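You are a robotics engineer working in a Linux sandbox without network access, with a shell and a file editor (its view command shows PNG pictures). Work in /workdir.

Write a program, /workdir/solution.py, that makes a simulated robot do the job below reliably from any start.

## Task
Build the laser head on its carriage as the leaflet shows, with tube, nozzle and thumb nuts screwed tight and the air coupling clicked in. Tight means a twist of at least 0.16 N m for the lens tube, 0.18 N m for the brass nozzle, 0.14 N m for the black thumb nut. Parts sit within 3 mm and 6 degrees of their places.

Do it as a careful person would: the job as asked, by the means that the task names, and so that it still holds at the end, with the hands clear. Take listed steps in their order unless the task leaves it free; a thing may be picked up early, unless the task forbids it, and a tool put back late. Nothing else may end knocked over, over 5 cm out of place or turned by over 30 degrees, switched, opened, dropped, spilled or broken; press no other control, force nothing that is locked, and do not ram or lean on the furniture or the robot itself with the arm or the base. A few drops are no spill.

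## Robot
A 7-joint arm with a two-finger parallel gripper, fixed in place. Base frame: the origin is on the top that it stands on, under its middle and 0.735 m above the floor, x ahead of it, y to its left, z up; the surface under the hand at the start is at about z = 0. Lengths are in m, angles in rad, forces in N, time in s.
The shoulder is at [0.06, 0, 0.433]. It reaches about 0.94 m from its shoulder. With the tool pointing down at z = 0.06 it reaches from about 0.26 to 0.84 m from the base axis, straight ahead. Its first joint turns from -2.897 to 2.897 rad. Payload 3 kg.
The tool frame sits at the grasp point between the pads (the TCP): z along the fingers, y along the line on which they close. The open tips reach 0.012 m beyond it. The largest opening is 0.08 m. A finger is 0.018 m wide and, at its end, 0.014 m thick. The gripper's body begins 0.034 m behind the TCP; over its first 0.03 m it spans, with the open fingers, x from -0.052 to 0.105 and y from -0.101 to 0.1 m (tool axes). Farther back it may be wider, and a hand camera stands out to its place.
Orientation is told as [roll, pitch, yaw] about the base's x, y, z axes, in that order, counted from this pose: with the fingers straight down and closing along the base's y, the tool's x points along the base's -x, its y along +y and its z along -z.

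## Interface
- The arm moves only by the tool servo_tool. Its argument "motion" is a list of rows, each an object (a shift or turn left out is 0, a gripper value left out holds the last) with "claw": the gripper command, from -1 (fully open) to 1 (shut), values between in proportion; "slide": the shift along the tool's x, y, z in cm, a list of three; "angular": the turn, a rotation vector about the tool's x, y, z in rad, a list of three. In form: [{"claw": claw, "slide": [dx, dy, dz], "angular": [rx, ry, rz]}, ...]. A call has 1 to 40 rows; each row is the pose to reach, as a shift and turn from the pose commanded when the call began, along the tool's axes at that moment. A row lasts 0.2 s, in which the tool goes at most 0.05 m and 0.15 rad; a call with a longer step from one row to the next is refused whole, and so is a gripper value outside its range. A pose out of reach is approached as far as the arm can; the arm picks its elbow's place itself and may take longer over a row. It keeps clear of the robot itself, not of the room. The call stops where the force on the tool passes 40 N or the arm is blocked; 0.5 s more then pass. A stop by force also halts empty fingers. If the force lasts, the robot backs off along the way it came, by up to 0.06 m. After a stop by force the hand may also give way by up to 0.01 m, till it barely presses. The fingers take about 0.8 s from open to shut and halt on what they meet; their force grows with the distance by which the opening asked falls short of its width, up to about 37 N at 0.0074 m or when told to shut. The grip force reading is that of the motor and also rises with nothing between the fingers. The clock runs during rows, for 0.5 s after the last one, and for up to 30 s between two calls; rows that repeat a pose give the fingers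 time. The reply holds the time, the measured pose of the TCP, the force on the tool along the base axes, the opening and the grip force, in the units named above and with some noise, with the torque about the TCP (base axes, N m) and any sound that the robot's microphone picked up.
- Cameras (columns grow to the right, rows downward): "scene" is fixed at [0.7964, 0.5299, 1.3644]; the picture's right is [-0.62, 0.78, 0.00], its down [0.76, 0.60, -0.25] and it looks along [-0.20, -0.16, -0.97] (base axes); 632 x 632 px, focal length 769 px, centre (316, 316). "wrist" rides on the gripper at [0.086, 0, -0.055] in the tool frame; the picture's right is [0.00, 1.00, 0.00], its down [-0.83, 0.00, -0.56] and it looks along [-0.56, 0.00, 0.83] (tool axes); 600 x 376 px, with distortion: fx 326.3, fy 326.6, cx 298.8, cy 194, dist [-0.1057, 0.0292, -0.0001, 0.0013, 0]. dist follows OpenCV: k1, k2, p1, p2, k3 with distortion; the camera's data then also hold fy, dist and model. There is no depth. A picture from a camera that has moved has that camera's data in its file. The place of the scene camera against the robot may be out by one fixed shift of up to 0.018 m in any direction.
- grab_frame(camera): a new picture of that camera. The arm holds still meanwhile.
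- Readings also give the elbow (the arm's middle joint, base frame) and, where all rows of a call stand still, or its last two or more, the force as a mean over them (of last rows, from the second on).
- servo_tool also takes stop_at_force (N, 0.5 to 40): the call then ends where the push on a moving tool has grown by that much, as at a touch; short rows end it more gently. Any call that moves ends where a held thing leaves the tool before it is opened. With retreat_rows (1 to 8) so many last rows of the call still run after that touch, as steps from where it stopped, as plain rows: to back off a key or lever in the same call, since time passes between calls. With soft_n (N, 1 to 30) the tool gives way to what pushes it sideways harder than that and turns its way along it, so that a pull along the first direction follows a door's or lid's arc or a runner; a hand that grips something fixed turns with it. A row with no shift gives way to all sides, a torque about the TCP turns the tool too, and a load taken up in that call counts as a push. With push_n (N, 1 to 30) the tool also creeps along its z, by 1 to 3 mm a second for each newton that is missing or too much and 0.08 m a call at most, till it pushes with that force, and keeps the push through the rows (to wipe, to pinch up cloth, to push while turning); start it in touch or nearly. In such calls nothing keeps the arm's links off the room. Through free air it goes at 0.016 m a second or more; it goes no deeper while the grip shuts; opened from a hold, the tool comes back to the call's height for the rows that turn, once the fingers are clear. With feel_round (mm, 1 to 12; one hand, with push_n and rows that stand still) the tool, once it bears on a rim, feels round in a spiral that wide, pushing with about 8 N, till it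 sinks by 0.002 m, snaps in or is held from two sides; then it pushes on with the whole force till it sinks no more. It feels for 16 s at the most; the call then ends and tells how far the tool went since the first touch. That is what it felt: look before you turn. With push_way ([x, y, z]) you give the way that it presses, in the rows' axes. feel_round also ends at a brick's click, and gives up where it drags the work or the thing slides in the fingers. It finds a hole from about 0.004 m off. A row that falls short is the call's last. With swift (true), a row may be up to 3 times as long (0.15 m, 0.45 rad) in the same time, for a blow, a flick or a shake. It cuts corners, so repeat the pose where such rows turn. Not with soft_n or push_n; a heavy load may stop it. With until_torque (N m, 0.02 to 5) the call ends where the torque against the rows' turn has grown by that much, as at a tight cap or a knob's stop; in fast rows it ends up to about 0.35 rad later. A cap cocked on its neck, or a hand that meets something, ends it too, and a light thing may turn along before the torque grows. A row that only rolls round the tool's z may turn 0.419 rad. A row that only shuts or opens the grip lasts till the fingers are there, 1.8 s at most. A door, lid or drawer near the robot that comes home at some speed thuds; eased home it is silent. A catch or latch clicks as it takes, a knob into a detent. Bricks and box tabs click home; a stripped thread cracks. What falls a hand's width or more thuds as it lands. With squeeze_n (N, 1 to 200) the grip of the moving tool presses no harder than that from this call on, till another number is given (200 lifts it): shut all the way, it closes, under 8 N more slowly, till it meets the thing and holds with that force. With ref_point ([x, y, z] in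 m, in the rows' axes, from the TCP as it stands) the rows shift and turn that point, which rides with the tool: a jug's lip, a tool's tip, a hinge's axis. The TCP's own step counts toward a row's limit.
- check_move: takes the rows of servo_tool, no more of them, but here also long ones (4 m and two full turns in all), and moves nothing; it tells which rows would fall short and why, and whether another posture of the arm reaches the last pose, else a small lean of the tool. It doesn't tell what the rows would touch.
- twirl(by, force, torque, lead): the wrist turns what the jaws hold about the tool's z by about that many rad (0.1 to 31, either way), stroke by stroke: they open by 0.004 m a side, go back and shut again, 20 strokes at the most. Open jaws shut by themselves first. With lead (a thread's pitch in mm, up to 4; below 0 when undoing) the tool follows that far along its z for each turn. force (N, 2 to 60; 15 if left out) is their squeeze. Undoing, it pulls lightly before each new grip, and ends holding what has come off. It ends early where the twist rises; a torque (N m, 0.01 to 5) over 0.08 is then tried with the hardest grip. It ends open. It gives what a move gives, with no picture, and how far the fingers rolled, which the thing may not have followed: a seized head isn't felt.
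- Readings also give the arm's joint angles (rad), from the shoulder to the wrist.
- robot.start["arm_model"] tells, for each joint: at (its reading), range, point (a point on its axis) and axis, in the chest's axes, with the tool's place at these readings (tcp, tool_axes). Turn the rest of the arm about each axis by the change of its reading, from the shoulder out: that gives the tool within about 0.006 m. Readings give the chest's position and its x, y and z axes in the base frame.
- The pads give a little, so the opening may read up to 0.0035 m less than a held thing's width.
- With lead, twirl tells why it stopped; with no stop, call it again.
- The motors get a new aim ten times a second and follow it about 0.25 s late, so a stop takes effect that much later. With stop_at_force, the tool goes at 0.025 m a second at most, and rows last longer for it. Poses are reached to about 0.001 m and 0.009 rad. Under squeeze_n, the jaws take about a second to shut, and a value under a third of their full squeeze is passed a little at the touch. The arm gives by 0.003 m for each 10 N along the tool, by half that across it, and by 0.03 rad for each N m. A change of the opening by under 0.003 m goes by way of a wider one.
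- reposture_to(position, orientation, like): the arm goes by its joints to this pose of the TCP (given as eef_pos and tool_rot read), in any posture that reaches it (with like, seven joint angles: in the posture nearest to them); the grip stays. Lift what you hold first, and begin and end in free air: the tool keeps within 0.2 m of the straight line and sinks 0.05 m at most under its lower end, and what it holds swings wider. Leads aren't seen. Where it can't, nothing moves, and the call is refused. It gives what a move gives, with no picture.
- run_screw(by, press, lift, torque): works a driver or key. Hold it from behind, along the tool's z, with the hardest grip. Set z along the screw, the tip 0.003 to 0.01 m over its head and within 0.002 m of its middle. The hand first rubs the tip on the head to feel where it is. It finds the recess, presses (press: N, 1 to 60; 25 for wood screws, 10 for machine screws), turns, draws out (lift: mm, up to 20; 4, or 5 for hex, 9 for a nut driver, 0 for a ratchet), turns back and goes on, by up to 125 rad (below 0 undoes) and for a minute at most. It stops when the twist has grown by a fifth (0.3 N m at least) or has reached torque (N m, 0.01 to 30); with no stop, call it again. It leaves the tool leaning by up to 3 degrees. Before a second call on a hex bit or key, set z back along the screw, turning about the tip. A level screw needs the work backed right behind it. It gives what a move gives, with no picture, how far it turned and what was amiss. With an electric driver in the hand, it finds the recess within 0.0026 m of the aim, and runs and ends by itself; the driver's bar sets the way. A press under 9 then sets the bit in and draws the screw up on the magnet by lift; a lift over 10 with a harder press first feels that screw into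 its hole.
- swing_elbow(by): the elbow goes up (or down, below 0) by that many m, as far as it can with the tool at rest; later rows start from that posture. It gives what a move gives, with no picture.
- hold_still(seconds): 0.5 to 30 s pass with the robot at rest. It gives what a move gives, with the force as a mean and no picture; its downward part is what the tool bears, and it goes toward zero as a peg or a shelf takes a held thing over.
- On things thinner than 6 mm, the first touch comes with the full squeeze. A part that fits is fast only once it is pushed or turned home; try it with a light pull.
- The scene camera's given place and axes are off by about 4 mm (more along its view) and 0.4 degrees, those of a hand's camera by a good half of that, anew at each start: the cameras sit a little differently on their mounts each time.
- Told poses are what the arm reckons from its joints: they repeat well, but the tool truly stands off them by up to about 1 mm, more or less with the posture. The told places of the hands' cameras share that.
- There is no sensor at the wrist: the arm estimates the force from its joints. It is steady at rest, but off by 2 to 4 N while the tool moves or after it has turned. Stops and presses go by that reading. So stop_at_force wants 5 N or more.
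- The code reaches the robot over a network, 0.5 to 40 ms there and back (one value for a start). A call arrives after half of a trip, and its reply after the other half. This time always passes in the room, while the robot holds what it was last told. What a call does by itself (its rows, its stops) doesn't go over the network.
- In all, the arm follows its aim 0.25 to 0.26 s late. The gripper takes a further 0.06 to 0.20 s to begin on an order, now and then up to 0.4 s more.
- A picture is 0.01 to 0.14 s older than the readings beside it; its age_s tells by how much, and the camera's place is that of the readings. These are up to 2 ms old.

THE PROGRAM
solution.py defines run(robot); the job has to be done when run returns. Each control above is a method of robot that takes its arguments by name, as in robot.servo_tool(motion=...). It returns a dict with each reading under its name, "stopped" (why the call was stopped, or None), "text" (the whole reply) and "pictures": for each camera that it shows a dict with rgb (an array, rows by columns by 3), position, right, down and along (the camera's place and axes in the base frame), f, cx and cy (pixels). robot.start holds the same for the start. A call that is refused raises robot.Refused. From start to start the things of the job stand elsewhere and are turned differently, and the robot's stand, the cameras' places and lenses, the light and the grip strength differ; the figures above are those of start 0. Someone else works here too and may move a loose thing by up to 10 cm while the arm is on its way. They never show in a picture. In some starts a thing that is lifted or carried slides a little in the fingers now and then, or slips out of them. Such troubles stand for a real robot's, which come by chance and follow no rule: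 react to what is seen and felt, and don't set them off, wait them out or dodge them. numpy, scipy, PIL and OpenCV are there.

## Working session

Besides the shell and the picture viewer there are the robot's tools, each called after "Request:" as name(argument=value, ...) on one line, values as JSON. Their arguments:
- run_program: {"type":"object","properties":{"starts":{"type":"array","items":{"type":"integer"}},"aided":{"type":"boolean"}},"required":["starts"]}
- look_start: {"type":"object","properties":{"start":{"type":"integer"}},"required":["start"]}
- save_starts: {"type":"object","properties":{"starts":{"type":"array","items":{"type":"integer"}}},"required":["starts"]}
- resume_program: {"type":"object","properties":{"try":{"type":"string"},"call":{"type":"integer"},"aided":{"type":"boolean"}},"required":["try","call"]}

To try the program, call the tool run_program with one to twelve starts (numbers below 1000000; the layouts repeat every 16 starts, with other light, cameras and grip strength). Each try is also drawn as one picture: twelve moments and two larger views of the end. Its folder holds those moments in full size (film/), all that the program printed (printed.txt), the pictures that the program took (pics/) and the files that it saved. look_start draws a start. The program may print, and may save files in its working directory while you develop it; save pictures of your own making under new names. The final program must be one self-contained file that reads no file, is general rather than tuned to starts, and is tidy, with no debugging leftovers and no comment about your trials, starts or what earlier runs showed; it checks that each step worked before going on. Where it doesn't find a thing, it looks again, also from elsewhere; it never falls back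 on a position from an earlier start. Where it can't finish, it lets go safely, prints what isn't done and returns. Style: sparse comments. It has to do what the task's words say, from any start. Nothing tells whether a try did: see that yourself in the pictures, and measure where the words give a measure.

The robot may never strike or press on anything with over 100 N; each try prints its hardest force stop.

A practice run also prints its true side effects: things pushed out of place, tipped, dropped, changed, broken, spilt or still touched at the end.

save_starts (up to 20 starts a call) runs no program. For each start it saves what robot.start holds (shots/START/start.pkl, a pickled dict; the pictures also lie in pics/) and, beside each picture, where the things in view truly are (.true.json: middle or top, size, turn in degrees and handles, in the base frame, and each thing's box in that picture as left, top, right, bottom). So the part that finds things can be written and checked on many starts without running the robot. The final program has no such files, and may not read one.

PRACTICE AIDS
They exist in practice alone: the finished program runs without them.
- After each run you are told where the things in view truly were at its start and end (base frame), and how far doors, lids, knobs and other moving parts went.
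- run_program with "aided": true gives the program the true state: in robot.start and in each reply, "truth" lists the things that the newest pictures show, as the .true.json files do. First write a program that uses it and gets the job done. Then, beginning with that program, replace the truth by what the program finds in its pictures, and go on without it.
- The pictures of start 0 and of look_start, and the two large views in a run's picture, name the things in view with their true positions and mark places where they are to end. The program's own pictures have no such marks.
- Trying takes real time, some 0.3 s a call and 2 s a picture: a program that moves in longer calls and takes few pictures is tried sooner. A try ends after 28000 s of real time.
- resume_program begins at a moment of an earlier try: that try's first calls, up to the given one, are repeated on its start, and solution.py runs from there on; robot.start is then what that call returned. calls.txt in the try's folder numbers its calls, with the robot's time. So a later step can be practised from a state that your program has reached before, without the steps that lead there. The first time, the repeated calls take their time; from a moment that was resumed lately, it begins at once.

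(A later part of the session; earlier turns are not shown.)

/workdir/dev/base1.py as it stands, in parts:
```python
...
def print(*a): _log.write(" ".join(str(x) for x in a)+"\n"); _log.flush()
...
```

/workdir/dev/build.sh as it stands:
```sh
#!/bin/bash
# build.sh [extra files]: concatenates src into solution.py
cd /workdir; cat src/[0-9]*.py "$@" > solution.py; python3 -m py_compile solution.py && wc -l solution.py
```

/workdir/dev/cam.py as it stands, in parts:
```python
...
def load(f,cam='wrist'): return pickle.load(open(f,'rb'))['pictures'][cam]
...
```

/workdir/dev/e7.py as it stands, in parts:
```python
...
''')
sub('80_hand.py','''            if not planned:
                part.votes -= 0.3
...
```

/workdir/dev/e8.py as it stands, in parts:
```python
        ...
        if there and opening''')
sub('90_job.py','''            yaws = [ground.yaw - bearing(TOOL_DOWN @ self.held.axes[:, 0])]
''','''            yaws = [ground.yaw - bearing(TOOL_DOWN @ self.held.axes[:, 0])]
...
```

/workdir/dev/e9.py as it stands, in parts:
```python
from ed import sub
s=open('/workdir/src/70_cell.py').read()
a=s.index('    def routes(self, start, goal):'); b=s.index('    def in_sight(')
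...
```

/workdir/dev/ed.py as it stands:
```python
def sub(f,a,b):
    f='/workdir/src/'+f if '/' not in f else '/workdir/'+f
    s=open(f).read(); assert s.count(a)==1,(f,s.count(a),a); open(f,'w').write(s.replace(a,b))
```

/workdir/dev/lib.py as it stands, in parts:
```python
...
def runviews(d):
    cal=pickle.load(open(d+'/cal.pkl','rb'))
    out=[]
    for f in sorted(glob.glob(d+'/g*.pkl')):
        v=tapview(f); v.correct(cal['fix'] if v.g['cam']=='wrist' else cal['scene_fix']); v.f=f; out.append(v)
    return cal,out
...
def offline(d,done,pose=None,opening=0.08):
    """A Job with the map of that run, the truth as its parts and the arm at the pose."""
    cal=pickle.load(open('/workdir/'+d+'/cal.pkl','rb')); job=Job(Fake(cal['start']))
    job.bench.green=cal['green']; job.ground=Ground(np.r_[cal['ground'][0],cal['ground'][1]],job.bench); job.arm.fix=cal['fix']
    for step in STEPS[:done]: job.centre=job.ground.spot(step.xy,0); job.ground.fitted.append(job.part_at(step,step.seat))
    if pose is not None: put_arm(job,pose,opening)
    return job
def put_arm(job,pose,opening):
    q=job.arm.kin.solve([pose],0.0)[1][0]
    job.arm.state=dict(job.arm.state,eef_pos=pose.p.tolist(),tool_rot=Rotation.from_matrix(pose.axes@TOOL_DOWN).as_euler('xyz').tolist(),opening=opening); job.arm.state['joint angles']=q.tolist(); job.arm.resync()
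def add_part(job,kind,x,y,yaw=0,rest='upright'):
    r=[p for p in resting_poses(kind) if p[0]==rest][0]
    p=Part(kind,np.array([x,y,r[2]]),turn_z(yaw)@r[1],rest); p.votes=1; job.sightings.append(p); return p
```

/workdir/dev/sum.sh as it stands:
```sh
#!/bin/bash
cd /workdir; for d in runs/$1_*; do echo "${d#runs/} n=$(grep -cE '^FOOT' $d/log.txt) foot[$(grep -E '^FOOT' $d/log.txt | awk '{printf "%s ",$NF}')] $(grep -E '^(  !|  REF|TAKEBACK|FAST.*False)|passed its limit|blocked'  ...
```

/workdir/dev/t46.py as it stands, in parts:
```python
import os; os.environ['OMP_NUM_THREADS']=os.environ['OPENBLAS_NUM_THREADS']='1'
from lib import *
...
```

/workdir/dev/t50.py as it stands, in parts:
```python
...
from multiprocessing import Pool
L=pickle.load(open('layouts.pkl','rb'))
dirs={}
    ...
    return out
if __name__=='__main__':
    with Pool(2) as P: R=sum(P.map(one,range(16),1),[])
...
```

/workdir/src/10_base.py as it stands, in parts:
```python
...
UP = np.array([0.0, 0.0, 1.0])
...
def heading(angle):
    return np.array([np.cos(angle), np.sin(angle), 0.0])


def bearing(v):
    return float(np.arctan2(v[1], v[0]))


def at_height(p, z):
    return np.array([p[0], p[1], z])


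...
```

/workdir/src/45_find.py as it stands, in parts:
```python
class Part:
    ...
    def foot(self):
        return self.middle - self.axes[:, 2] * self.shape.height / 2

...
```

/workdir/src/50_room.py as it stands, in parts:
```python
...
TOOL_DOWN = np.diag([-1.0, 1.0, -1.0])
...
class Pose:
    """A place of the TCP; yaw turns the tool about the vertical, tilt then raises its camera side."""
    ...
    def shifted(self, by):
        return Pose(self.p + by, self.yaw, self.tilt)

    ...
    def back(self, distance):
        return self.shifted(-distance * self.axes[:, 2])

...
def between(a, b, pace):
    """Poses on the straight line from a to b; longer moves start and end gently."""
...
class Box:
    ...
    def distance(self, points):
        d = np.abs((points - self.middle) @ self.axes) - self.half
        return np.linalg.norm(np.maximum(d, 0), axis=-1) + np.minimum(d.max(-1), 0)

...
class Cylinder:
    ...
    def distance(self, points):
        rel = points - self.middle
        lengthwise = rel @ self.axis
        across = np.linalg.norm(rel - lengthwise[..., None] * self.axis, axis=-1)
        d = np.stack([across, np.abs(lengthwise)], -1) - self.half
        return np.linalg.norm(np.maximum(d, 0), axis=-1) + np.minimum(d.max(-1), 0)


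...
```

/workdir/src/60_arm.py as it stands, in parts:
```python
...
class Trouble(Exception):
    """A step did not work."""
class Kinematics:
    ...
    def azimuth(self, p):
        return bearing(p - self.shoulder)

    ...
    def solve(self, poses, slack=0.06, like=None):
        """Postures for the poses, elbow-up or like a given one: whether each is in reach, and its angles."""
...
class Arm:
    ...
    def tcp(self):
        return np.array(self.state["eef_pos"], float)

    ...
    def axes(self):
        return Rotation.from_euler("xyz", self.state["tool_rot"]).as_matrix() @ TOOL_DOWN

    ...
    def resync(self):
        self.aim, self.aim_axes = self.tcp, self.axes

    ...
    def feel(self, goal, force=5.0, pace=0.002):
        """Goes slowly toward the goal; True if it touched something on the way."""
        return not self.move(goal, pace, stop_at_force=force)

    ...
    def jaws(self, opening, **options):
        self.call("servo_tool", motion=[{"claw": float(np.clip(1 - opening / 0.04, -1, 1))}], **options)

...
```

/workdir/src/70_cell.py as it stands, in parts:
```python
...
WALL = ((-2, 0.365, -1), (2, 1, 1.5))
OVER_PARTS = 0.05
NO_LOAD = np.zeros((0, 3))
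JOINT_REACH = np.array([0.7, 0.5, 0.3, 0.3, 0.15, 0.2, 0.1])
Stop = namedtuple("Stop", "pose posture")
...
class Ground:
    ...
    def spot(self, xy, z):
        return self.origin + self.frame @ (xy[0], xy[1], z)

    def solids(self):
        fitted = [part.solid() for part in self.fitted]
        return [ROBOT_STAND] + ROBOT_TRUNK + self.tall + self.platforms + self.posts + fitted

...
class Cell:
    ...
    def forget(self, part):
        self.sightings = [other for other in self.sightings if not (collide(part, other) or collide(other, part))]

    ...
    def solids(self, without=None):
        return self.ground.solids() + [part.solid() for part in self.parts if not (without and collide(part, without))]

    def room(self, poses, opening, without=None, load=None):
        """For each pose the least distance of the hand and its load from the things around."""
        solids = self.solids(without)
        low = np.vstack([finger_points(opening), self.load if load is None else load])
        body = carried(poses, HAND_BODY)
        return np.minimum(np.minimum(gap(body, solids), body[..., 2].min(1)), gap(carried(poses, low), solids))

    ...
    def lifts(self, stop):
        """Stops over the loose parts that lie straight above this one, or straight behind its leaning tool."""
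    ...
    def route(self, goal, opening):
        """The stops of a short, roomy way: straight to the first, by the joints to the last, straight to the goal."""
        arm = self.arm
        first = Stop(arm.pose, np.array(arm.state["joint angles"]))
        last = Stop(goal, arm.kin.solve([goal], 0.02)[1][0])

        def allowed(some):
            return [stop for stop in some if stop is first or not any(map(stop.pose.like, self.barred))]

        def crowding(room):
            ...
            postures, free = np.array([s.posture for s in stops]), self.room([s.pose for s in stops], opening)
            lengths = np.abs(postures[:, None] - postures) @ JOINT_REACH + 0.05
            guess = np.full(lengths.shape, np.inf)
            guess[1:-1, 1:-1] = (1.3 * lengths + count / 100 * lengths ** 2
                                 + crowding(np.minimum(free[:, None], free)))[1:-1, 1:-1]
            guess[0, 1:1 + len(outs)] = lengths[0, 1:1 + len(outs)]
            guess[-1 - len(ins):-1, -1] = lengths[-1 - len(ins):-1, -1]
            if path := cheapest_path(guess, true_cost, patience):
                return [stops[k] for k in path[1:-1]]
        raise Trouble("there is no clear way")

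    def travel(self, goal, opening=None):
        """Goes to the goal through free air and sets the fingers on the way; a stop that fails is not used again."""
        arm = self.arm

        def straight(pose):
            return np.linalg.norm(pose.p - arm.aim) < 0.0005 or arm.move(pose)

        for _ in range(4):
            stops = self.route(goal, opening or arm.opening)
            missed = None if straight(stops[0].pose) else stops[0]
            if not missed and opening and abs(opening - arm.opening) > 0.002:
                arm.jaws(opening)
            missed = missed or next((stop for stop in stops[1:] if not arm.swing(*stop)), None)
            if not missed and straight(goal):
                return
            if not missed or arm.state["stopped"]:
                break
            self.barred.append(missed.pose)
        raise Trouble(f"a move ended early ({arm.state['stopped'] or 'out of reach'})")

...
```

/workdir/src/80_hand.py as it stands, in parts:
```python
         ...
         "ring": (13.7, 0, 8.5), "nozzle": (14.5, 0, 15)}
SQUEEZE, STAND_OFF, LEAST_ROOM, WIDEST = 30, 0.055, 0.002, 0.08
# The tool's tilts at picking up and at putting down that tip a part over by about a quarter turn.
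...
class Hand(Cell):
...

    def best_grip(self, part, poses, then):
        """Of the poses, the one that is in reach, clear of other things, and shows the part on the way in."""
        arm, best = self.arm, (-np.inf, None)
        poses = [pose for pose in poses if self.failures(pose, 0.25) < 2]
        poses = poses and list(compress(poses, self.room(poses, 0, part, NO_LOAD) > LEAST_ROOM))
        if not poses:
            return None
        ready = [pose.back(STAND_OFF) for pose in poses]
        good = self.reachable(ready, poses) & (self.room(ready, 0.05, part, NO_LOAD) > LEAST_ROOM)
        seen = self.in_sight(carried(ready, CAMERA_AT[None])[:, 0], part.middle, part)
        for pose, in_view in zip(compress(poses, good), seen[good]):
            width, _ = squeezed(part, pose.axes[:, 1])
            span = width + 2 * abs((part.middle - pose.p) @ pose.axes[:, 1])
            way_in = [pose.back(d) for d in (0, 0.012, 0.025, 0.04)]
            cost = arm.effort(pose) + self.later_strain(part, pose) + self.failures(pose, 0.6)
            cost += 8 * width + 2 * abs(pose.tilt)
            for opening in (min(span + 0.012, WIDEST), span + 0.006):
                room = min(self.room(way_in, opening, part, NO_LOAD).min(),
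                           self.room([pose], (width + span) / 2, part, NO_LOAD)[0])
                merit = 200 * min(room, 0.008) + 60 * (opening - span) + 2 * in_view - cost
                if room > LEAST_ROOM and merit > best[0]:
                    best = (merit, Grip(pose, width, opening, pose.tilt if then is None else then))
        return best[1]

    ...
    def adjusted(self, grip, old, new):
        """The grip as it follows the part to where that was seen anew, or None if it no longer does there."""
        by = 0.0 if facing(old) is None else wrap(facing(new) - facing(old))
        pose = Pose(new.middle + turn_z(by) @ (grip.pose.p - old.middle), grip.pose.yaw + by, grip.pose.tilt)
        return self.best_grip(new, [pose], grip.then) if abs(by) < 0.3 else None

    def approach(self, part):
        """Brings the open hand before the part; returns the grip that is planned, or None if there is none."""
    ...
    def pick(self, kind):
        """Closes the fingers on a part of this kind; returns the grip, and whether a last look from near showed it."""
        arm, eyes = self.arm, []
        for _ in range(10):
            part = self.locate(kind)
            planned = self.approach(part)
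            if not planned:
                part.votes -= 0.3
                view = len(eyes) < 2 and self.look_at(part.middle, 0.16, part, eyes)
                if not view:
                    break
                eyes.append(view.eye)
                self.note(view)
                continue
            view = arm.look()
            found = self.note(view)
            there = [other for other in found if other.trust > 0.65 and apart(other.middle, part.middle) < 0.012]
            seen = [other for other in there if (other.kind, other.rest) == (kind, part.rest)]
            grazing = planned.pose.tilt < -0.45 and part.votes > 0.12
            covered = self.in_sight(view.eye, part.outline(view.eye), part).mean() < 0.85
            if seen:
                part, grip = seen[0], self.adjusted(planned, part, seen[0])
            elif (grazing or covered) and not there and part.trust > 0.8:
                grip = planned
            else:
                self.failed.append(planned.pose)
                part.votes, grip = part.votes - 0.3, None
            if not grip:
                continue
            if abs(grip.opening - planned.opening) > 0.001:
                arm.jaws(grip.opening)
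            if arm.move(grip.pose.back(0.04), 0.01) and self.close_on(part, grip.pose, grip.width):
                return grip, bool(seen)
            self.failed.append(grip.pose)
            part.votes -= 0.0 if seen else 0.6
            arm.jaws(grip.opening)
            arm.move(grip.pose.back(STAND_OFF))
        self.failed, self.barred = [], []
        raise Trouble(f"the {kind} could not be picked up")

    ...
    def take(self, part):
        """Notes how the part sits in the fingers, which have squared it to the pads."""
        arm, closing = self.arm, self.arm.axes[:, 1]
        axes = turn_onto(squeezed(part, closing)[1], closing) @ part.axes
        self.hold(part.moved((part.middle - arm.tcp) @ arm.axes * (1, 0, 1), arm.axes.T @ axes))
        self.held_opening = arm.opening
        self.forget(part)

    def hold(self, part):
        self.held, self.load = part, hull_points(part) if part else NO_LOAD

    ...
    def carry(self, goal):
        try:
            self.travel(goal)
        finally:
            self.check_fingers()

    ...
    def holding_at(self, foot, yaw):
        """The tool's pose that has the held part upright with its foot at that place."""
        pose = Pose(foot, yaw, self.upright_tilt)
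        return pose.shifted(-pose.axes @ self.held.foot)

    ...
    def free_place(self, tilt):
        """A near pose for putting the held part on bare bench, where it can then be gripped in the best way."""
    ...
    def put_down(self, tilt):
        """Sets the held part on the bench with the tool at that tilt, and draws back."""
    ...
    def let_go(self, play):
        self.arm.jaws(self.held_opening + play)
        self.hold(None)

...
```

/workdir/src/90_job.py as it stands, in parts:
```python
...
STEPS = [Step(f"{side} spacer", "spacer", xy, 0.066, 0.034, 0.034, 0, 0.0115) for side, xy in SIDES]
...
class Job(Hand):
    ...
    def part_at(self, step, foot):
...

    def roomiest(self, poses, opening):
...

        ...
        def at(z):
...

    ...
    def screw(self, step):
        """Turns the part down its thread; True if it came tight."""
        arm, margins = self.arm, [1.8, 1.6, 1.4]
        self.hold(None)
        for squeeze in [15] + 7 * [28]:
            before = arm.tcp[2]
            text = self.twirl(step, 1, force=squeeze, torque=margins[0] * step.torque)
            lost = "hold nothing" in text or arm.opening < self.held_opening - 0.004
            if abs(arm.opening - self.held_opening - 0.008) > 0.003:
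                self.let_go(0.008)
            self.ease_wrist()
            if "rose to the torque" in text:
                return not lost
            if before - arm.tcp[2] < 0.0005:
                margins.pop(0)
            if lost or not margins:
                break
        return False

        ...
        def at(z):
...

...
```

```bash
cd /workdir/dev; cat > p1.py <<'EOF'
from ed import sub
sub('80_hand.py','''    def best_grip(self, part, poses, then):''','''    def best_grip(self, part, poses, then, least=LEAST_ROOM):''')
sub('80_hand.py','''self.room(poses, 0, part, NO_LOAD) > LEAST_ROOM))''','''self.room(poses, 0, part, NO_LOAD) > least))''')
sub('80_hand.py','''(self.room(ready, 0.05, part, NO_LOAD) > LEAST_ROOM)''','''(self.room(ready, 0.05, part, NO_LOAD) > least)''')
sub('80_hand.py','''                if room > LEAST_ROOM and merit > best[0]:''','''                if room > least and merit > best[0]:''')
sub('80_hand.py','''        return self.best_grip(new, [pose], grip.then) if abs(by) < 0.3 else None''',
'''        return self.best_grip(new, [pose], grip.then, LEAST_ROOM / 2) if abs(by) < 0.3 else None''')
sub('80_hand.py','''                if not view:
                    break
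''','''                if not view:
                    self.failed, self.barred = [], []
                    break
''')
sub('80_hand.py','''        self.failed, self.barred = [], []
        raise Trouble(f"the {kind} could not be picked up")''','''        raise Trouble(f"the {kind} could not be picked up")''')
sub('80_hand.py','''                part, grip = seen[0], self.adjusted(planned, part, seen[0])
            elif (grazing or covered) and not there and part.trust > 0.8:
                grip = planned
            else:
                self.failed.append(planned.pose)
                part.votes, grip = part.votes - 0.3, None
            if not grip:
                continue
''','''                part, grip = seen[0], self.adjusted(planned, part, seen[0])
                self.forget(part)
                self.sightings.append(part)
            elif (grazing or covered) and not there and part.trust > 0.8:
                grip = planned
            else:
                part.votes, grip = part.votes - 0.3, None
            if not grip:
                self.failed.append(planned.pose)
                continue
''')
EOF
python p1.py; rm p1.py; sed -n '/    def pick/,/    def close_on/p' ../src/80_hand.py; cd ../runs; grep -h -A2 "twirl" 043_start1033/log.txt | sed 's/, /,/g' | cut -c1-250 | sed -n 1,22p; grep -h twirl 043*/log.txt | grep -o "'stopped: [^']*'" | sort | uniq -c; grep -h "out of reach" 043*/log.txt | cut -c1-60,150-330 | head
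```

```text
    def pick(self, kind):
        """Closes the fingers on a part of this kind; returns the grip, and whether a last look from near showed it."""
        arm, eyes = self.arm, []
        for _ in range(10):
            part = self.locate(kind)
            planned = self.approach(part)
            if not planned:
                part.votes -= 0.3
                view = len(eyes) < 2 and self.look_at(part.middle, 0.16, part, eyes)
                if not view:
                    self.failed, self.barred = [], []
                    break
                eyes.append(view.eye)
                self.note(view)
                continue
            view = arm.look()
            found = self.note(view)
            there = [other for other in found if other.trust > 0.65 and apart(other.middle, part.middle) < 0.012]
            seen = [other for other in there if (other.kind, other.rest) == (kind, part.rest)]
            grazing = planned.pose.tilt < -0.45 and part.votes > 0.12
            covered = self.in_sight(view.eye, part.outline(view.eye), part).mean() < 0.85
            if seen:
                part, grip = seen[0], self.adjusted(planned, part, seen[0])
                self.forget(part)
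                self.sightings.append(part)
            elif (grazing or covered) and not there and part.trust > 0.8:
                grip = planned
            else:
                part.votes, grip = part.votes - 0.3, None
            if not grip:
                self.failed.append(planned.pose)
                continue
            if abs(grip.opening - planned.opening) > 0.001:
                arm.jaws(grip.opening)
            if arm.move(grip.pose.back(0.04), 0.01) and self.close_on(part, grip.pose, grip.width):
                return grip, bool(seen)
            self.failed.append(grip.pose)
            part.votes -= 0.0 if seen else 0.6
            arm.jaws(grip.opening)
            arm.move(grip.pose.back(STAND_OFF))
        raise Trouble(f"the {kind} could not be picked up")

    def close_on(self, part, pose, width):
  #150 twirl 0 {'by': 31,'lead': 1.0,'force': 15,'torque': 0.25200000000000006} 344.1 [0.3875,0.345,0.0729] [-0.002,0.0,-1.731] F [-3.8,0.6,-0.5] o 0.0371 0.2 q [0.7,-0.3,2.3,0.8,0.3,1.9] ['fingers rolled: 20.595','strokes: 7']
  #151 servo 1  345.0 [0.3875,0.345,0.0729] [-0.002,0.0,-1.731] F [-3.7,0.5,-0.5] o 0.0309 0.2 q [0.7,-0.3,2.3,0.8,0.3,1.9] 
  #152 servo 7  346.9 [0.3877,0.3454,0.0727] [-0.004,0.0,-1.284] F [-4.5,-0.7,-1.0] o 0.0309 0.0 q [0.7,-0.3,2.3,0.8,0.3,1.5] 
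  #153 twirl 0 {'by': 31,'lead': 1.0,'force': 28,'torque': 0.25200000000000006} 422.2 [0.3883,0.3458,0.0696] [0.002,0.007,0.509] F [-2.3,-1.2,-2.4] o 0.036 0.1 q [0.6,0.0,2.4,-0.0,0.2,0.3] ['fingers rolled: 17.645','strokes: 8','stopped: the twist at
  #154 servo 1  423.2 [0.3884,0.3458,0.0696] [0.002,0.007,0.509] F [-2.5,-1.1,-2.5] o 0.0309 0.1 q [0.6,0.0,2.4,-0.0,0.2,0.3] 
  #155 servo 1  423.9 [0.3879,0.3454,0.0698] [0.004,-0.002,0.51] F [-2.0,-1.3,-1.2] o 0.0309 0.1 q [0.6,0.0,2.4,-0.0,0.1,0.3] 
--
  #173 twirl 0 {'by': 31,'lead': 1.0,'force': 15,'torque': 0.25200000000000006} 513.5 [0.3339,0.2922,0.0739] [0.002,0.002,-1.901] F [-2.6,-1.3,0.6] o 0.0371 0.0 q [0.6,-0.2,2.5,1.1,0.1,1.9] ['fingers rolled: 20.769','strokes: 7']
  #174 servo 1  514.4 [0.3339,0.2922,0.0738] [0.002,0.002,-1.901] F [-2.4,-1.8,0.4] o 0.0309 0.0 q [0.6,-0.2,2.5,1.1,0.1,1.9] 
  #175 servo 7  516.4 [0.3344,0.2912,0.0736] [0.004,0.0,-1.487] F [-3.2,-2.4,0.2] o 0.0309 0.0 q [0.6,-0.2,2.5,1.0,0.1,1.6] 
  #176 twirl 0 {'by': 31,'lead': 1.0,'force': 28,'torque': 0.25200000000000006} 593.0 [0.3342,0.2916,0.0697] [0.011,-0.009,0.888] F [1.4,-1.1,-0.4] o 0.0357 0.1 q [0.5,0.0,2.6,-0.1,-0.0,-0.0] ['fingers rolled: 17.383','strokes: 8','stopped: the twist
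  #177 servo 1  594.0 [0.3342,0.2916,0.0697] [0.011,-0.009,0.888] F [1.3,-1.7,-0.3] o 0.0306 0.2 q [0.5,0.0,2.6,-0.1,-0.0,-0.0] 
  #178 servo 1  594.7 [0.3342,0.2917,0.0696] [0.005,0.002,0.888] F [-0.1,-1.3,0.1] o 0.0306 0.1 q [0.5,0.0,2.6,-0.1,-0.0,-0.0] 
--
  #258 twirl 0 {'by': 31,'lead': 1.0,'force': 15,'torque': 0.28800000000000003} 787.5 [0.4031,0.2757,0.0898] [0.0,0.012,-1.871] F [-6.2,0.1,1.2] o 0.0452 0.1 q [0.6,-0.3,2.4,0.9,0.2,1.9] ['fingers rolled: 20.769','strokes: 7']
  #259 servo 1  788.5 [0.4031,0.2757,0.0898] [0.0,0.012,-1.871] F [-6.1,0.2,1.0] o 0.0371 0.1 q [0.6,-0.3,2.4,0.9,0.2,1.9] 
  #260 servo 6  790.2 [0.4036,0.2758,0.0907] [0.002,-0.005,-1.475] F [-6.1,-0.7,1.7] o 0.0371 0.0 q [0.6,-0.3,2.5,0.8,0.2,1.6] 
  #261 twirl 0 {'by': 31,'lead': 1.0,'force': 28,'torque': 0.28800000000000003} 824.9 [0.4034,0.2764,0.0896] [0.0,-0.001,1.369] F [-2.3,1.0,0.6] o 0.0439 0.2 q [0.5,0.1,2.5,-0.4,0.1,-0.4] ['fingers rolled: 3.997','strokes: 4','stopped: the twist at t
  #262 servo 1  825.8 [0.4033,0.2764,0.0895] [0.0,-0.001,1.369] F [-2.2,1.3,0.5] o 0.0367 0.1 q [0.5,0.1,2.5,-0.4,0.1,-0.4] 
  #263 servo 1  826.6 [0.4033,0.2764,0.0895] [0.0,-0.001,1.369] F [-2.7,1.5,0.2] o 0.0367 0.0 q [0.5,0.1,2.5,-0.4,0.1,-0.4] 
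--
  #330 twirl 0 {'by': 31,'lead': 1.0,'force': 15,'torque': 0.324} 990.3 [0.4031,0.2764,0.1042] [-0.002,0.007,-1.867] F [-6.7,0.1,-3.1] o 0.0517 0.0 q [0.5,-0.4,2.5,0.8,0.2,1.9] ['fingers rolled: 20.595','strokes: 7']
     28 'stopped: the twist at the wrist rose to the torque asked for'
```

```bash
cd /workdir; awk 'length>120{print FILENAME": "FNR}' src/*.py; dev/build.sh; cp solution.py bak/clean_0215.py; dev/build.sh dev/dbg.py dev/main.py
```

```text
2036 solution.py
2116 solution.py
```

Request:
run_program(starts=[1020,1004,1036,1052])

```text
start 1020: the program ran to its end; ended at 1142 s after 338 calls; force stops 0; side effects: none; picture: runs/044_start1020/film.png
truly, at the start (base frame, m): blue mirror slide middle [0.677, 0.273, 0.018], turned -9.0 degrees; red dot pointer middle [0.401, 0.072, 0.017], turned 113.0 degrees; mounted lens middle [0.592, 0.161, 0.008], turned -19.0 degrees; red seal ring middle [0.721, 0.131, 0.004], turned -68.0 degrees; steel spacer middle [0.576, 0.243, 0.005], turned -168.0 degrees; white guide wheel middle [0.164, 0.054, 0.006], turned 85.0 degrees; steel spacer middle [0.563, 0.29, 0.005], turned 179.0 degrees; white guide wheel middle [0.398, 0.291, 0.006], turned 72.0 degrees; air coupling middle [0.249, 0.195, 0.015], turned 87.0 degrees; lens tube middle [0.462, 0.066, 0.018], turned 100.0 degrees; brass nozzle middle [0.364, 0.206, 0.021], turned 102.0 degrees; black thumb nut middle [0.204, 0.253, 0.007], turned -6.0 degrees; black thumb nut middle [0.366, 0.133, 0.007], turned -17.0 degrees; drilled block middle [0.26, 0.09, 0.008], turned 180.0 degrees
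truly, at the end (base frame, m): blue mirror slide middle [0.524, 0.16, 0.06], turned -180.0 degrees; red dot pointer middle [0.436, 0.147, 0.059], turned 125.0 degrees; white guide wheel middle [0.442, 0.22, 0.05], turned 41.0 degrees; white guide wheel middle [0.518, 0.22, 0.05], turned 56.0 degrees; air coupling middle [0.436, 0.173, 0.065], turned 72.0 degrees; lens tube middle [0.48, 0.16, 0.078], turned 150.0 degrees; brass nozzle middle [0.48, 0.16, 0.11], turned -148.0 degrees; black thumb nut middle [0.442, 0.22, 0.062], turned -178.0 degrees; black thumb nut middle [0.518, 0.22, 0.062], turned -4.0 degrees; leaflet middle [0.477, -0.091, 0.133], turned 174.0 degrees; drilled block middle [0.26, 0.09, 0.008], turned 180.0 degrees

start 1004: the program ran to its end; ended at 1054 s after 333 calls; force stops 0; side effects: none; picture: runs/044_start1004/film.png
truly, at the start (base frame, m): blue mirror slide middle [0.677, 0.273, 0.018], turned -9.0 degrees; red dot pointer middle [0.401, 0.072, 0.017], turned 113.0 degrees; mounted lens middle [0.592, 0.161, 0.008], turned -19.0 degrees; red seal ring middle [0.721, 0.131, 0.004], turned -68.0 degrees; steel spacer middle [0.576, 0.243, 0.005], turned -168.0 degrees; white guide wheel middle [0.164, 0.054, 0.006], turned 85.0 degrees; steel spacer middle [0.563, 0.29, 0.005], turned 179.0 degrees; white guide wheel middle [0.398, 0.291, 0.006], turned 72.0 degrees; air coupling middle [0.249, 0.195, 0.015], turned 87.0 degrees; lens tube middle [0.462, 0.066, 0.018], turned 100.0 degrees; brass nozzle middle [0.364, 0.206, 0.021], turned 102.0 degrees; black thumb nut middle [0.204, 0.253, 0.007], turned -6.0 degrees; black thumb nut middle [0.366, 0.133, 0.007], turned -17.0 degrees; drilled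 block middle [0.26, 0.09, 0.008], turned 180.0 degrees; leaflet middle [0.477, -0.091, 0.133], turned 174.0 degrees
truly, at the end (base frame, m): blue mirror slide middle [0.524, 0.16, 0.06], turned 180.0 degrees; red dot pointer middle [0.436, 0.147, 0.059], turned 127.0 degrees; white guide wheel middle [0.442, 0.22, 0.05], turned 49.0 degrees; white guide wheel middle [0.518, 0.22, 0.05], turned 57.0 degrees; air coupling middle [0.436, 0.173, 0.065], turned 79.0 degrees; lens tube middle [0.48, 0.16, 0.078], turned 172.0 degrees; brass nozzle middle [0.48, 0.16, 0.11], turned -156.0 degrees; black thumb nut middle [0.442, 0.22, 0.062], turned 72.0 degrees; black thumb nut middle [0.518, 0.22, 0.062], turned -8.0 degrees; leaflet middle [0.478, -0.092, 0.133], turned 174.0 degrees; drilled block middle [0.26, 0.09, 0.008], turned 180.0 degrees

start 1036: the program ran to its end; ended at 1107 s after 329 calls; force stops 0; side effects: none; picture: runs/044_start1036/film.png
truly, at the start (base frame, m): blue mirror slide middle [0.677, 0.274, 0.018], turned -9.0 degrees; red dot pointer middle [0.401, 0.072, 0.017], turned 113.0 degrees; mounted lens middle [0.592, 0.161, 0.008], turned -19.0 degrees; red seal ring middle [0.721, 0.131, 0.004], turned -68.0 degrees; steel spacer middle [0.576, 0.243, 0.005], turned -168.0 degrees; white guide wheel middle [0.164, 0.054, 0.006], turned 85.0 degrees; steel spacer middle [0.563, 0.291, 0.005], turned 179.0 degrees; white guide wheel middle [0.398, 0.291, 0.006], turned 72.0 degrees; air coupling middle [0.249, 0.195, 0.015], turned 87.0 degrees; lens tube middle [0.462, 0.067, 0.018], turned 100.0 degrees; brass nozzle middle [0.364, 0.207, 0.021], turned 102.0 degrees; black thumb nut middle [0.204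, 0.253, 0.007], turned -6.0 degrees; black thumb nut middle [0.366, 0.133, 0.007], turned -17.0 degrees; leaflet middle [0.477, -0.091, 0.133], turned 174.0 degrees
truly, at the end (base frame, m): blue mirror slide middle [0.524, 0.16, 0.06], turned 180.0 degrees; red dot pointer middle [0.436, 0.147, 0.059], turned 127.0 degrees; white guide wheel middle [0.442, 0.22, 0.05], turned 40.0 degrees; white guide wheel middle [0.518, 0.22, 0.05], turned 57.0 degrees; air coupling middle [0.436, 0.173, 0.065], turned 69.0 degrees; lens tube middle [0.48, 0.16, 0.078], turned -160.0 degrees; brass nozzle middle [0.48, 0.16, 0.11], turned -162.0 degrees; black thumb nut middle [0.442, 0.22, 0.062], turned 157.0 degrees; black thumb nut middle [0.518, 0.22, 0.062], turned -6.0 degrees; leaflet middle [0.477, -0.091, 0.133], turned 174.0 degrees; drilled block middle [0.26, 0.09, 0.008], turned -180.0 degrees

start 1052: the program ran to its end; ended at 216 s after 98 calls; force stops 0; side effects: none; picture: runs/044_start1052/film.png
truly, at the start (base frame, m): blue mirror slide middle [0.677, 0.273, 0.018], turned -9.0 degrees; red dot pointer middle [0.401, 0.072, 0.017], turned 113.0 degrees; mounted lens middle [0.592, 0.161, 0.008], turned -19.0 degrees; red seal ring middle [0.721, 0.131, 0.004], turned -68.0 degrees; steel spacer middle [0.576, 0.243, 0.005], turned -168.0 degrees; white guide wheel middle [0.164, 0.054, 0.006], turned 85.0 degrees; steel spacer middle [0.563, 0.29, 0.005], turned 179.0 degrees; white guide wheel middle [0.398, 0.291, 0.006], turned 72.0 degrees; air coupling middle [0.249, 0.195, 0.015], turned 87.0 degrees; lens tube middle [0.462, 0.066, 0.018], turned 100.0 degrees; brass nozzle middle [0.364, 0.206, 0.021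], turned 102.0 degrees; black thumb nut middle [0.204, 0.253, 0.007], turned -6.0 degrees; black thumb nut middle [0.366, 0.133, 0.007], turned -17.0 degrees
truly, at the end (base frame, m): blue mirror slide middle [0.677, 0.273, 0.018], turned -9.0 degrees; red dot pointer middle [0.401, 0.072, 0.017], turned 113.0 degrees; mounted lens middle [0.592, 0.161, 0.008], turned -19.0 degrees; red seal ring middle [0.721, 0.131, 0.004], turned -68.0 degrees; white guide wheel middle [0.174, 0.074, 0.006], turned 81.0 degrees; steel spacer middle [0.442, 0.22, 0.039], turned 175.0 degrees; white guide wheel middle [0.518, 0.22, 0.05], turned 72.0 degrees; air coupling middle [0.249, 0.195, 0.015], turned 87.0 degrees; lens tube middle [0.462, 0.066, 0.018], turned 100.0 degrees; brass nozzle middle [0.364, 0.206, 0.021], turned 102.0 degrees; black thumb nut middle [0.204, 0.253, 0.007], turned -6.0 degrees; black thumb nut middle [0.366, 0.133, 0.007], turned -17.0 degrees; drilled block middle [0.26, 0.09, 0.008], turned 180.0 degrees; leaflet middle [0.48, -0.093, 0.133], turned 174.0 degrees
Stopped: there is no clear way. Not fitted: right wheel, left thumb nut, right thumb nut, air coupling, pointer, mirror slide, lens tube, lens, seal ring, nozzle.
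```

```bash
cd /workdir; dev/sum.sh 044 200; grep -c leant runs/044_*/log.txt | grep -v ":0"; cd runs; sed -n '/^STEP right wheel/,$p' 044_start1052/log.txt | sed 's/, /,/g' | cut -c1-300 | uniq -c | head -48
```

```text
044_start1004 n=13 foot[0.5 0.5 -0.2 -0.3 0.6 0.3 0.5 0.5 0.1 0.6 0.3 0.5 0.1 ]   ! travel Trouble a move ended early (the held th|  ! check_fingers Dropped the slide left the finge|  ! insert Dropped the slide left the fingers| puts=1  call 28
044_start1020 n=13 foot[0.3 0.5 -0.1 -0.3 0.7 0.5 0.5 0.3 0.4 0.5 0.4 0.6 0.2 ]   ! no grip wheel [0.1631 0.0534 0.0057] upright| puts=1  call 28
044_start1036 n=13 foot[0.7 0.6 0.1 0.2 0.8 0.6 1.4 0.5 0.7 1.0 0.7 1.0 0.6 ]  puts=1  call 28
044_start1052 n=3 foot[0.1 0.4 -0.4 ]   ! travel Trouble there is no clear way|  ! put_down Trouble there is no clear way|  ! travel Trouble there is no clear way|  ! put_down Trouble there is no clear way|  ! travel Trouble there is no c puts=10  call 27
      1 STEP right wheel call 87
      1   grip wheel [0.1732 0.0741 0.0165] upright tw -57 tilt 0.68 open 0.080 then 0.68
      1   #88 servo 7  176.1 [0.5178,0.2203,0.2319] [0.0,0.003,1.396] F [-1.0,0.1,0.4] o 0.0136 0.0 q [0.2,-0.0,2.4,-0.0,0.6,-0.9] 
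      1   #89 servo 1  177.4 [0.5185,0.2208,0.2321] [0.0,0.003,1.396] F [-1.9,0.6,0.8] o 0.0795 0.1 q [0.2,-0.0,2.4,-0.0,0.6,-0.9] 
      1   #90 repos 0  179.4 [0.2046,0.0601,0.1254] [0.0,0.684,-0.42] F [-0.2,5.1,-1.2] o 0.0795 0.0 q [0.2,-0.0,3.0,0.6,0.7,-0.0] 
      1   #91 servo 5  180.9 [0.205,0.0601,0.0586] [-0.002,0.684,-0.417] F [-1.2,5.1,-1.1] o 0.0795 0.1 q [0.5,0.1,2.9,0.8,0.5,-0.2] 
      1   #92 picture wrist right wheel
      1   saw wheel(0.164 0.055 t1.28 v1.39)
      1   #93 servo 4  183.0 [0.197,0.0642,0.0473] [0.0,0.686,-0.416] F [0.0,4.8,1.1] o 0.0795 0.1 q [0.6,0.1,2.8,0.9,0.4,-0.3] 
      1   #94 servo 10 {'stop_at_force': 8} 185.5 [0.174,0.0742,0.0164] [0.0,0.684,-0.416] F [-1.9,-0.2,-0.3] o 0.0795 0.0 q [0.8,0.3,2.8,1.0,0.3,-0.4] 
      1   #95 servo 1 {'squeeze_n': 30} 187.6 [0.1741,0.0742,0.0163] [0.0,0.684,-0.416] F [-1.5,0.0,-0.1] o 0.0284 27.7 q [0.8,0.3,2.8,1.0,0.3,-0.4] 
      1 TOOK wheel [0.1638 0.0548 0.0058] [-5.433  -0.      9.1825] open 0.0284 []
      1 PUT wheel 0.6837743241587756
      1   ! travel Trouble there is no clear way
      1   ! put_down Trouble there is no clear way
      1 PUT wheel 0.684
      1   ! travel Trouble there is no clear way
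      1   ! put_down Trouble there is no clear way
      1 PUT wheel 0.684
      1   ! travel Trouble there is no clear way
      1   ! put_down Trouble there is no clear way
      1 PUT wheel 0.684
      1   ! travel Trouble there is no clear way
      1   ! put_down Trouble there is no clear way
      1 PUT wheel 0.684
      1   ! travel Trouble there is no clear way
      1   ! put_down Trouble there is no clear way
      1 PUT wheel 0.684
      1   ! travel Trouble there is no clear way
      1   ! put_down Trouble there is no clear way
      1 PUT wheel 0.684
      1   ! travel Trouble there is no clear way
      1   ! put_down Trouble there is no clear way
      1 PUT wheel 0.684
      1   ! travel Trouble there is no clear way
      1   ! put_down Trouble there is no clear way
      1 PUT wheel 0.684
      1   ! travel Trouble there is no clear way
      1   ! put_down Trouble there is no clear way
      1   ! install Trouble there is no clear way
      1 PUT wheel 0.684
      1   ! travel Trouble there is no clear way
      1   ! put_down Trouble there is no clear way
      1   #96 servo 1 {'stop_at_force': 5} 213.6 [0.1741,0.0742,0.0163] [0.0,0.684,-0.416] F [-0.1,-0.1,-0.2] o 0.0284 26.9 q [0.8,0.3,2.8,1.0,0.3,-0.4] 
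      1   #97 servo 1  214.7 [0.1741,0.0741,0.0162] [0.0,0.684,-0.416] F [0.0,-0.2,0.0] o 0.0365 0.1 q [0.8,0.3,2.8,1.0,0.3,-0.4] 
      1   #98 servo 40 {'stop_at_force': 10} 216.0 [0.1737,0.0741,0.0243] [0.0,0.684,-0.416] F [2.4,-1.3,-2.1] o 0.0365 0.0 q [0.7,0.3,2.8,1.0,0.3,-0.3] ["out of reach,approached as far as the arm can: row 4 (row 4: the arm would meet the robot's body; short by 0.007 m and 0.0 rad)"]
      1 END cpu 68.367218863
```

```bash
cd /workdir/dev; cat > t53.py <<'EOF'
from lib import *
job=offline('runs/044_start1052',3); arm=job.arm
for k,x,y in (('slide',.677,.273),('pointer',.401,.072),('lens',.592,.161),('ring',.721,.131),('coupling',.249,.195),('tube',.462,.066),('nozzle',.364,.206),('nut',.204,.253),('nut',.366,.133)): add_part(job,k,x,y)
w=add_part(job,'wheel',0.1638,0.0548)
pose=Pose((0.1741,0.0742,0.0163),-0.416,0.684)
ok,q=arm.kin.solve([pose],0.0,[[0.2,0.8,0.3,2.8,1.0,0.3,-0.4]]); print(ok,q,arm.kin.limits.T)
arm.state=dict(arm.state,eef_pos=pose.p.tolist(),tool_rot=Rotation.from_matrix(pose.axes@TOOL_DOWN).as_euler('xyz').tolist(),opening=0.0284); arm.state['joint angles']=q[0].tolist(); arm.resync()
job.take(w)
first=Stop(arm.pose,q[0]); outs=job.lifts(first)
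print('room here',job.room([pose],0.0284),'no load',job.room([pose],0.0284,load=NO_LOAD))
for s in outs:
    r=job.room([pose]+between(pose,s.pose,0.015),0.0284); print(s.pose.p,s.posture.round(2),r.min().round(4),r[-1].round(4))
goal=job.free_place(0.684); print(goal.p,goal.yaw)
g=goal.shifted(0.015*UP); last=Stop(g,arm.kin.solve([g],0.02)[1][0]); print('ins',[(s.pose.p) for s in job.lifts(last)],last.posture)
try: print([s.pose.p for s in job.route(g,0.0284)])
except Trouble as e: print(e)
EOF
python t53.py; grep "^MAP" ../runs/044_start1052/log.txt | cut -c100-900; sed -n '/^STEP left spacer/,$p' ../runs/044_start1052/log.txt | grep saw | cut -c1-250
```

```text
[ True] [[-0.0323  0.7615  0.2817  2.8134  0.9221  0.2491 -0.3178]] [[-2.8623 -1.7279 -2.8623  0.1047 -2.8623 -0.576  -3.6477]
 [ 2.8623  1.7279  2.8623  3.0369  2.8623  3.1241  2.0769]]
room here [0.0033] no load [0.0033]
[0.1741 0.0742 0.0663] [-0.01  0.52  0.28  2.94  0.85  0.37 -0.2 ] -0.008 -0.0054
[0.2114 0.0577 0.0663] [-0.13  0.5   0.24  2.89  0.54  0.43 -0.03] -0.0039 -0.0039
[0.1741 0.0742 0.0813] [-0.    0.43  0.28  2.97  0.82  0.42 -0.16] -0.0112 -0.0112
[0.2226 0.0528 0.0813] [-0.15  0.43  0.23  2.89  0.47  0.49  0.02] -0.0029 -0.0002
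[0.1741 0.0742 0.1013] [ 0.    0.32  0.28  3.02  0.78  0.49 -0.11] -0.0112 -0.008
[0.2375 0.0462 0.1013] [-0.18  0.33  0.23  2.89  0.4   0.59  0.06] -0.0051 -0.0051
[0.2561 0.038  0.1263] [-0.22  0.23  0.22  2.87  0.34  0.7   0.1 ] -0.0117 -0.011
[0.286  0.0248 0.1663] [-0.26  0.11  0.22  2.82  0.28  0.89  0.13] -0.0114 -0.0104
[0.3382 0.0017 0.2363] [-0.32 -0.02  0.21  2.66  0.21  1.16  0.16] -0.011 0.007
[0.1741 0.0742 0.3363] [-0.52 -1.1   0.68  3.03  0.62  1.87 -0.03] -0.0212 -0.0212
[ 0.4127 -0.0312  0.3363] [-0.39 -0.03  0.21  2.35  0.16  1.5   0.17] -0.0108 0.0231
[0.2998 0.2765 0.0165] -0.06693414960113403
ins [array([0.2998, 0.2765, 0.0663]), array([0.3282, 0.2746, 0.0663]), array([0.2998, 0.2765, 0.0813]), array([0.3404, 0.2737, 0.0813]), array([0.2998, 0.2765, 0.1013]), array([0.3566, 0.2727, 0.1013]), array([0.2998, 0.2765, 0.1263]), array([0.377 , 0.2713, 0.1263]), array([0.2998, 0.2765, 0.1663]), array([0.4095, 0.2691, 0.1663]), array([0.2998, 0.2765, 0.2363]), array([0.4665, 0.2653, 0.2363]), array([0.2998, 0.2765, 0.3363]), array([0.5478, 0.2598, 0.3363])] [0.6862 0.7148 0.0234 2.3028 0.6642 0.7681 0.1414]
there is no clear way
e nozzle(0.364 0.207 t1.32 v1.50) tube(0.463 0.068 t1.14 v1.50) wheel(0.398 0.292 t1.18 v1.50) slide(0.678 0.274 t1.13 v1.50) lens(0.593 0.161 t1.16 v1.50) spacer(0.565 0.291 t1.17 v1.50) pointer(0.401 0.074 t1.33 v1.50) nut(0.202 0.254 t1.08 v1.50) nut(0.365 0.135 t1.06 v1.50) coupling(0.248 0.196 t1.18 v1.50) spacer(0.578 0.243 t1.11 v1.44) ring(0.722 0.132 t1.15 v1.24) wheel(0.163 0.055 t1.02 v0.67)
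  saw lens(0.593 0.162 t1.17 v1.50) ring(0.721 0.132 t0.83 v1.50) spacer(0.563 0.291 t1.13 v1.50) spacer(0.576 0.244 t0.83 v1.50) slide/inverted(0.681 0.266 t0.52 v-0.03)
  saw slide(0.676 0.275 t0.82 v1.50) spacer(0.563 0.291 t1.03 v1.50)
  saw wheel(0.398 0.291 t1.26 v1.50) pointer/inverted(0.370 0.217 t0.66 v0.11)
  saw wheel(0.164 0.055 t1.28 v1.39)
```

```bash
cd /workdir/dev; cat > p1.py <<'EOF'
from ed import sub
sub('70_cell.py','''        """The stops of a short, roomy way: straight to the first, by the joints to the last, straight to the goal."""''',
'''        """The stops of a roomy way, if any: straight to the first, by the joints to the last, straight to the goal."""''')
sub('70_cell.py','''                return [stops[k] for k in path[1:-1]]
        raise Trouble("there is no clear way")
''','''                return [stops[k] for k in path[1:-1]]
        return None

    def back_out(self):
        """Draws a low hand back along its fingers, the way it came in; True if it did."""
        arm = self.arm
        way = between(arm.pose, arm.pose.back(STAND_OFF), 0.01)
        clear = arm.tcp[2] < OVER_PARTS and self.room(way, arm.opening, load=NO_LOAD)[2:].min() > 0
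        return clear and not arm.feel(way[-1], 8, 0.005)
''')
sub('70_cell.py','''            stops = self.route(goal, opening or arm.opening)
''','''            stops = self.route(goal, opening or arm.opening) or self.back_out() and self.route(goal, arm.opening)
            if not stops:
                raise Trouble("there is no clear way")
''')
sub('70_cell.py','''            stops = self.route(goal, opening or arm.opening) or self.back_out() and self.route(goal, arm.opening)
''','''            width = opening or arm.opening
            stops = self.route(goal, width) or (self.back_out() and self.route(goal, width))
''')
sub('70_cell.py','''OVER_PARTS = 0.05
''','''OVER_PARTS, STAND_OFF = 0.05, 0.055
''')
sub('80_hand.py','''SQUEEZE, STAND_OFF, LEAST_ROOM, WIDEST = 30, 0.055, 0.002, 0.08''','''SQUEEZE, LEAST_ROOM, WIDEST = 30, 0.002, 0.08''')
sub('90_job.py','''            self.let_go(0.008)
        arm.feel(arm.pose.at(at_height(arm.tcp, max(arm.tcp[2], 0.24))), 10, 0.005)''','''            self.let_go(0.008)
        if self.ground:
            self.back_out()
        arm.feel(arm.pose.at(at_height(arm.tcp, max(arm.tcp[2], 0.24))), 10, 0.005)''')
EOF
python p1.py; rm p1.py
cat > t54.py <<'EOF'
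"""offline chain: approach, grip, carry. usage: t54.py A B shift(m) """
import os; os.environ['OMP_NUM_THREADS']=os.environ['OPENBLAS_NUM_THREADS']='1'
from lib import *
from multiprocessing import Pool
L=pickle.load(open('layouts.pkl','rb'))
dirs={}
for d in sorted(glob.glob('/workdir/runs/04[23]*')+glob.glob('/workdir/runs/0[23]*')):
    if os.path.exists(d+'/cal.pkl'): dirs[int(d.split('start')[1])%16]=d[9:]
YAW={0:167,1:82,2:98,3:-121,4:141,5:21,6:-168,9:-31,10:21,11:-53,12:-9,13:102,14:-179,15:88}
SHIFT=float(sys.argv[3])
def fake(job):
    arm=job.arm; job.notes=[]
    def setq(p,q):
        arm.state=dict(arm.state,stopped=None,eef_pos=p.p.tolist(),tool_rot=Rotation.from_matrix(p.axes@TOOL_DOWN).as_euler('xyz').tolist()); arm.state['joint angles']=list(q); arm.resync()
    def move(goal,pace=0.03,**k):
        for p in between(arm.pose,goal,0.04):
            ok,q=arm.kin.solve([p],0.0,[arm.state['joint angles']])
            if not ok[0]: job.notes.append('unreach'); return False
            setq(p,q[0])
        return True
    arm.move=move; arm.swing=lambda goal,q,h=2:(setq(goal,q),True)[1]
    arm.jaws=lambda o,**k: arm.state.update(opening=o,grasp_force=30)
    b=job.back_out; job.back_out=lambda:(job.notes.append('back'),b())[1]
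def one(seed):
    cv2.setNumThreads(1); r=np.random.default_rng(seed); k=seed%16
    job=offline(dirs[k],0); g=job.ground; o,fr,parts,_=L[k]; out=[]; arm=job.arm; fake(job)
    for kind,c,t in parts:
        p=g.origin+g.frame@((c-o)@fr)+r.normal(size=3)*0.001
        add_part(job,kind,p[0],p[1],np.radians(YAW.get(k,r.uniform(0,360))))
    for st in STEPS:
        ps=[p for p in job.sightings if p.kind==st.kind]
        if not ps: out.append(('missing',seed,st.kind)); continue
        p=ps[r.integers(len(ps))]; job.hold(None)
        if SHIFT:
            job.sightings.remove(p)
            for _ in range(99):
                c=p.middle+r.uniform(0.04,SHIFT)*heading(r.uniform(0,6.28)); c0=at_height(c,0.005)
                if min(s.distance(c0) for s in job.solids())>p.shape.radius+0.006: break
            p=add_part(job,p.kind,c[0],c[1],bearing(p.axes[:,0]))
        put_arm(job,Pose(g.spot(st.xy,0.13),arm.kin.azimuth(g.origin)),0.02); job.failed=[]; job.barred=[]; job.notes.clear(); t=time.time(); res='ok'; where=p.middle[:2].round(3); rel=((p.middle-g.origin)@g.frame)[:2].round(3); grips=[]
        try:
            for n in range(5):
                gr=job.approach(p)
                if not gr: res='nogrip%d'%n; break
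                grips.append(round(gr.pose.tilt,2))
                if not arm.move(gr.pose): res='stuck'; break
                arm.jaws(gr.width); job.take(p)
                if job.held.axes[2,2]<-np.cos(0.03) and abs(job.held.foot[0])<0.002:
                    yaws=[g.yaw-bearing(TOOL_DOWN@job.held.axes[:,0])] if st.kind=='slide' else arm.kin.azimuth(g.spot(st.xy,0))+arm.kin.middle+np.radians(np.arange(90,131,10)) if st.torque else g.yaw+np.radians(np.arange(0,360,10))
                    yaw=job.roomiest([job.holding_at(g.spot(st.xy,st.start),y) for y in yaws],job.held_opening+0.008).yaw
                    job.carry(job.holding_at(g.spot(st.xy,st.entry+0.016),yaw)); break
                job.put_down(gr.then); p=job.sightings[-1]
            else: res='loop'
        except Trouble as e: res=str(e)
        out.append((res,seed,k,st.kind,where,rel,round(float(np.hypot(*where)),2),grips,sorted(set(job.notes)),round(time.time()-t,1)))
        job.forget(p); job.centre=g.spot(st.xy,0); g.fitted.append(job.part_at(st,st.seat))
    return out
if __name__=='__main__':
    with Pool(2) as P: R=sum(P.map(one,range(int(sys.argv[1]),int(sys.argv[2])),1),[])
    print(len(R))
    for r in R:
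        if r[0]!='ok' or r[8]: print(*r)
EOF
time python t54.py 0 48 0
```

```text
624
ok 3 3 tube [ 0.55 -0.34] [-0.098 -0.014] 0.65 [0.0] ['back'] 2.3
ok 15 15 coupling [0.459 0.219] [0.072 0.018] 0.51 [0.0, 0.0] ['back'] 7.9
nogrip0 28 12 wheel [0.165 0.053] [0.315 0.133] 0.17 [] [] 6.8
ok 31 15 coupling [0.458 0.219] [0.073 0.018] 0.51 [0.0, 0.0] ['back'] 8.0
ok 47 15 coupling [0.458 0.218] [0.073 0.019] 0.51 [0.0, 0.0] ['back'] 9.3
real	4m58.227s
user	9m37.786s
sys	0m2.061s
```

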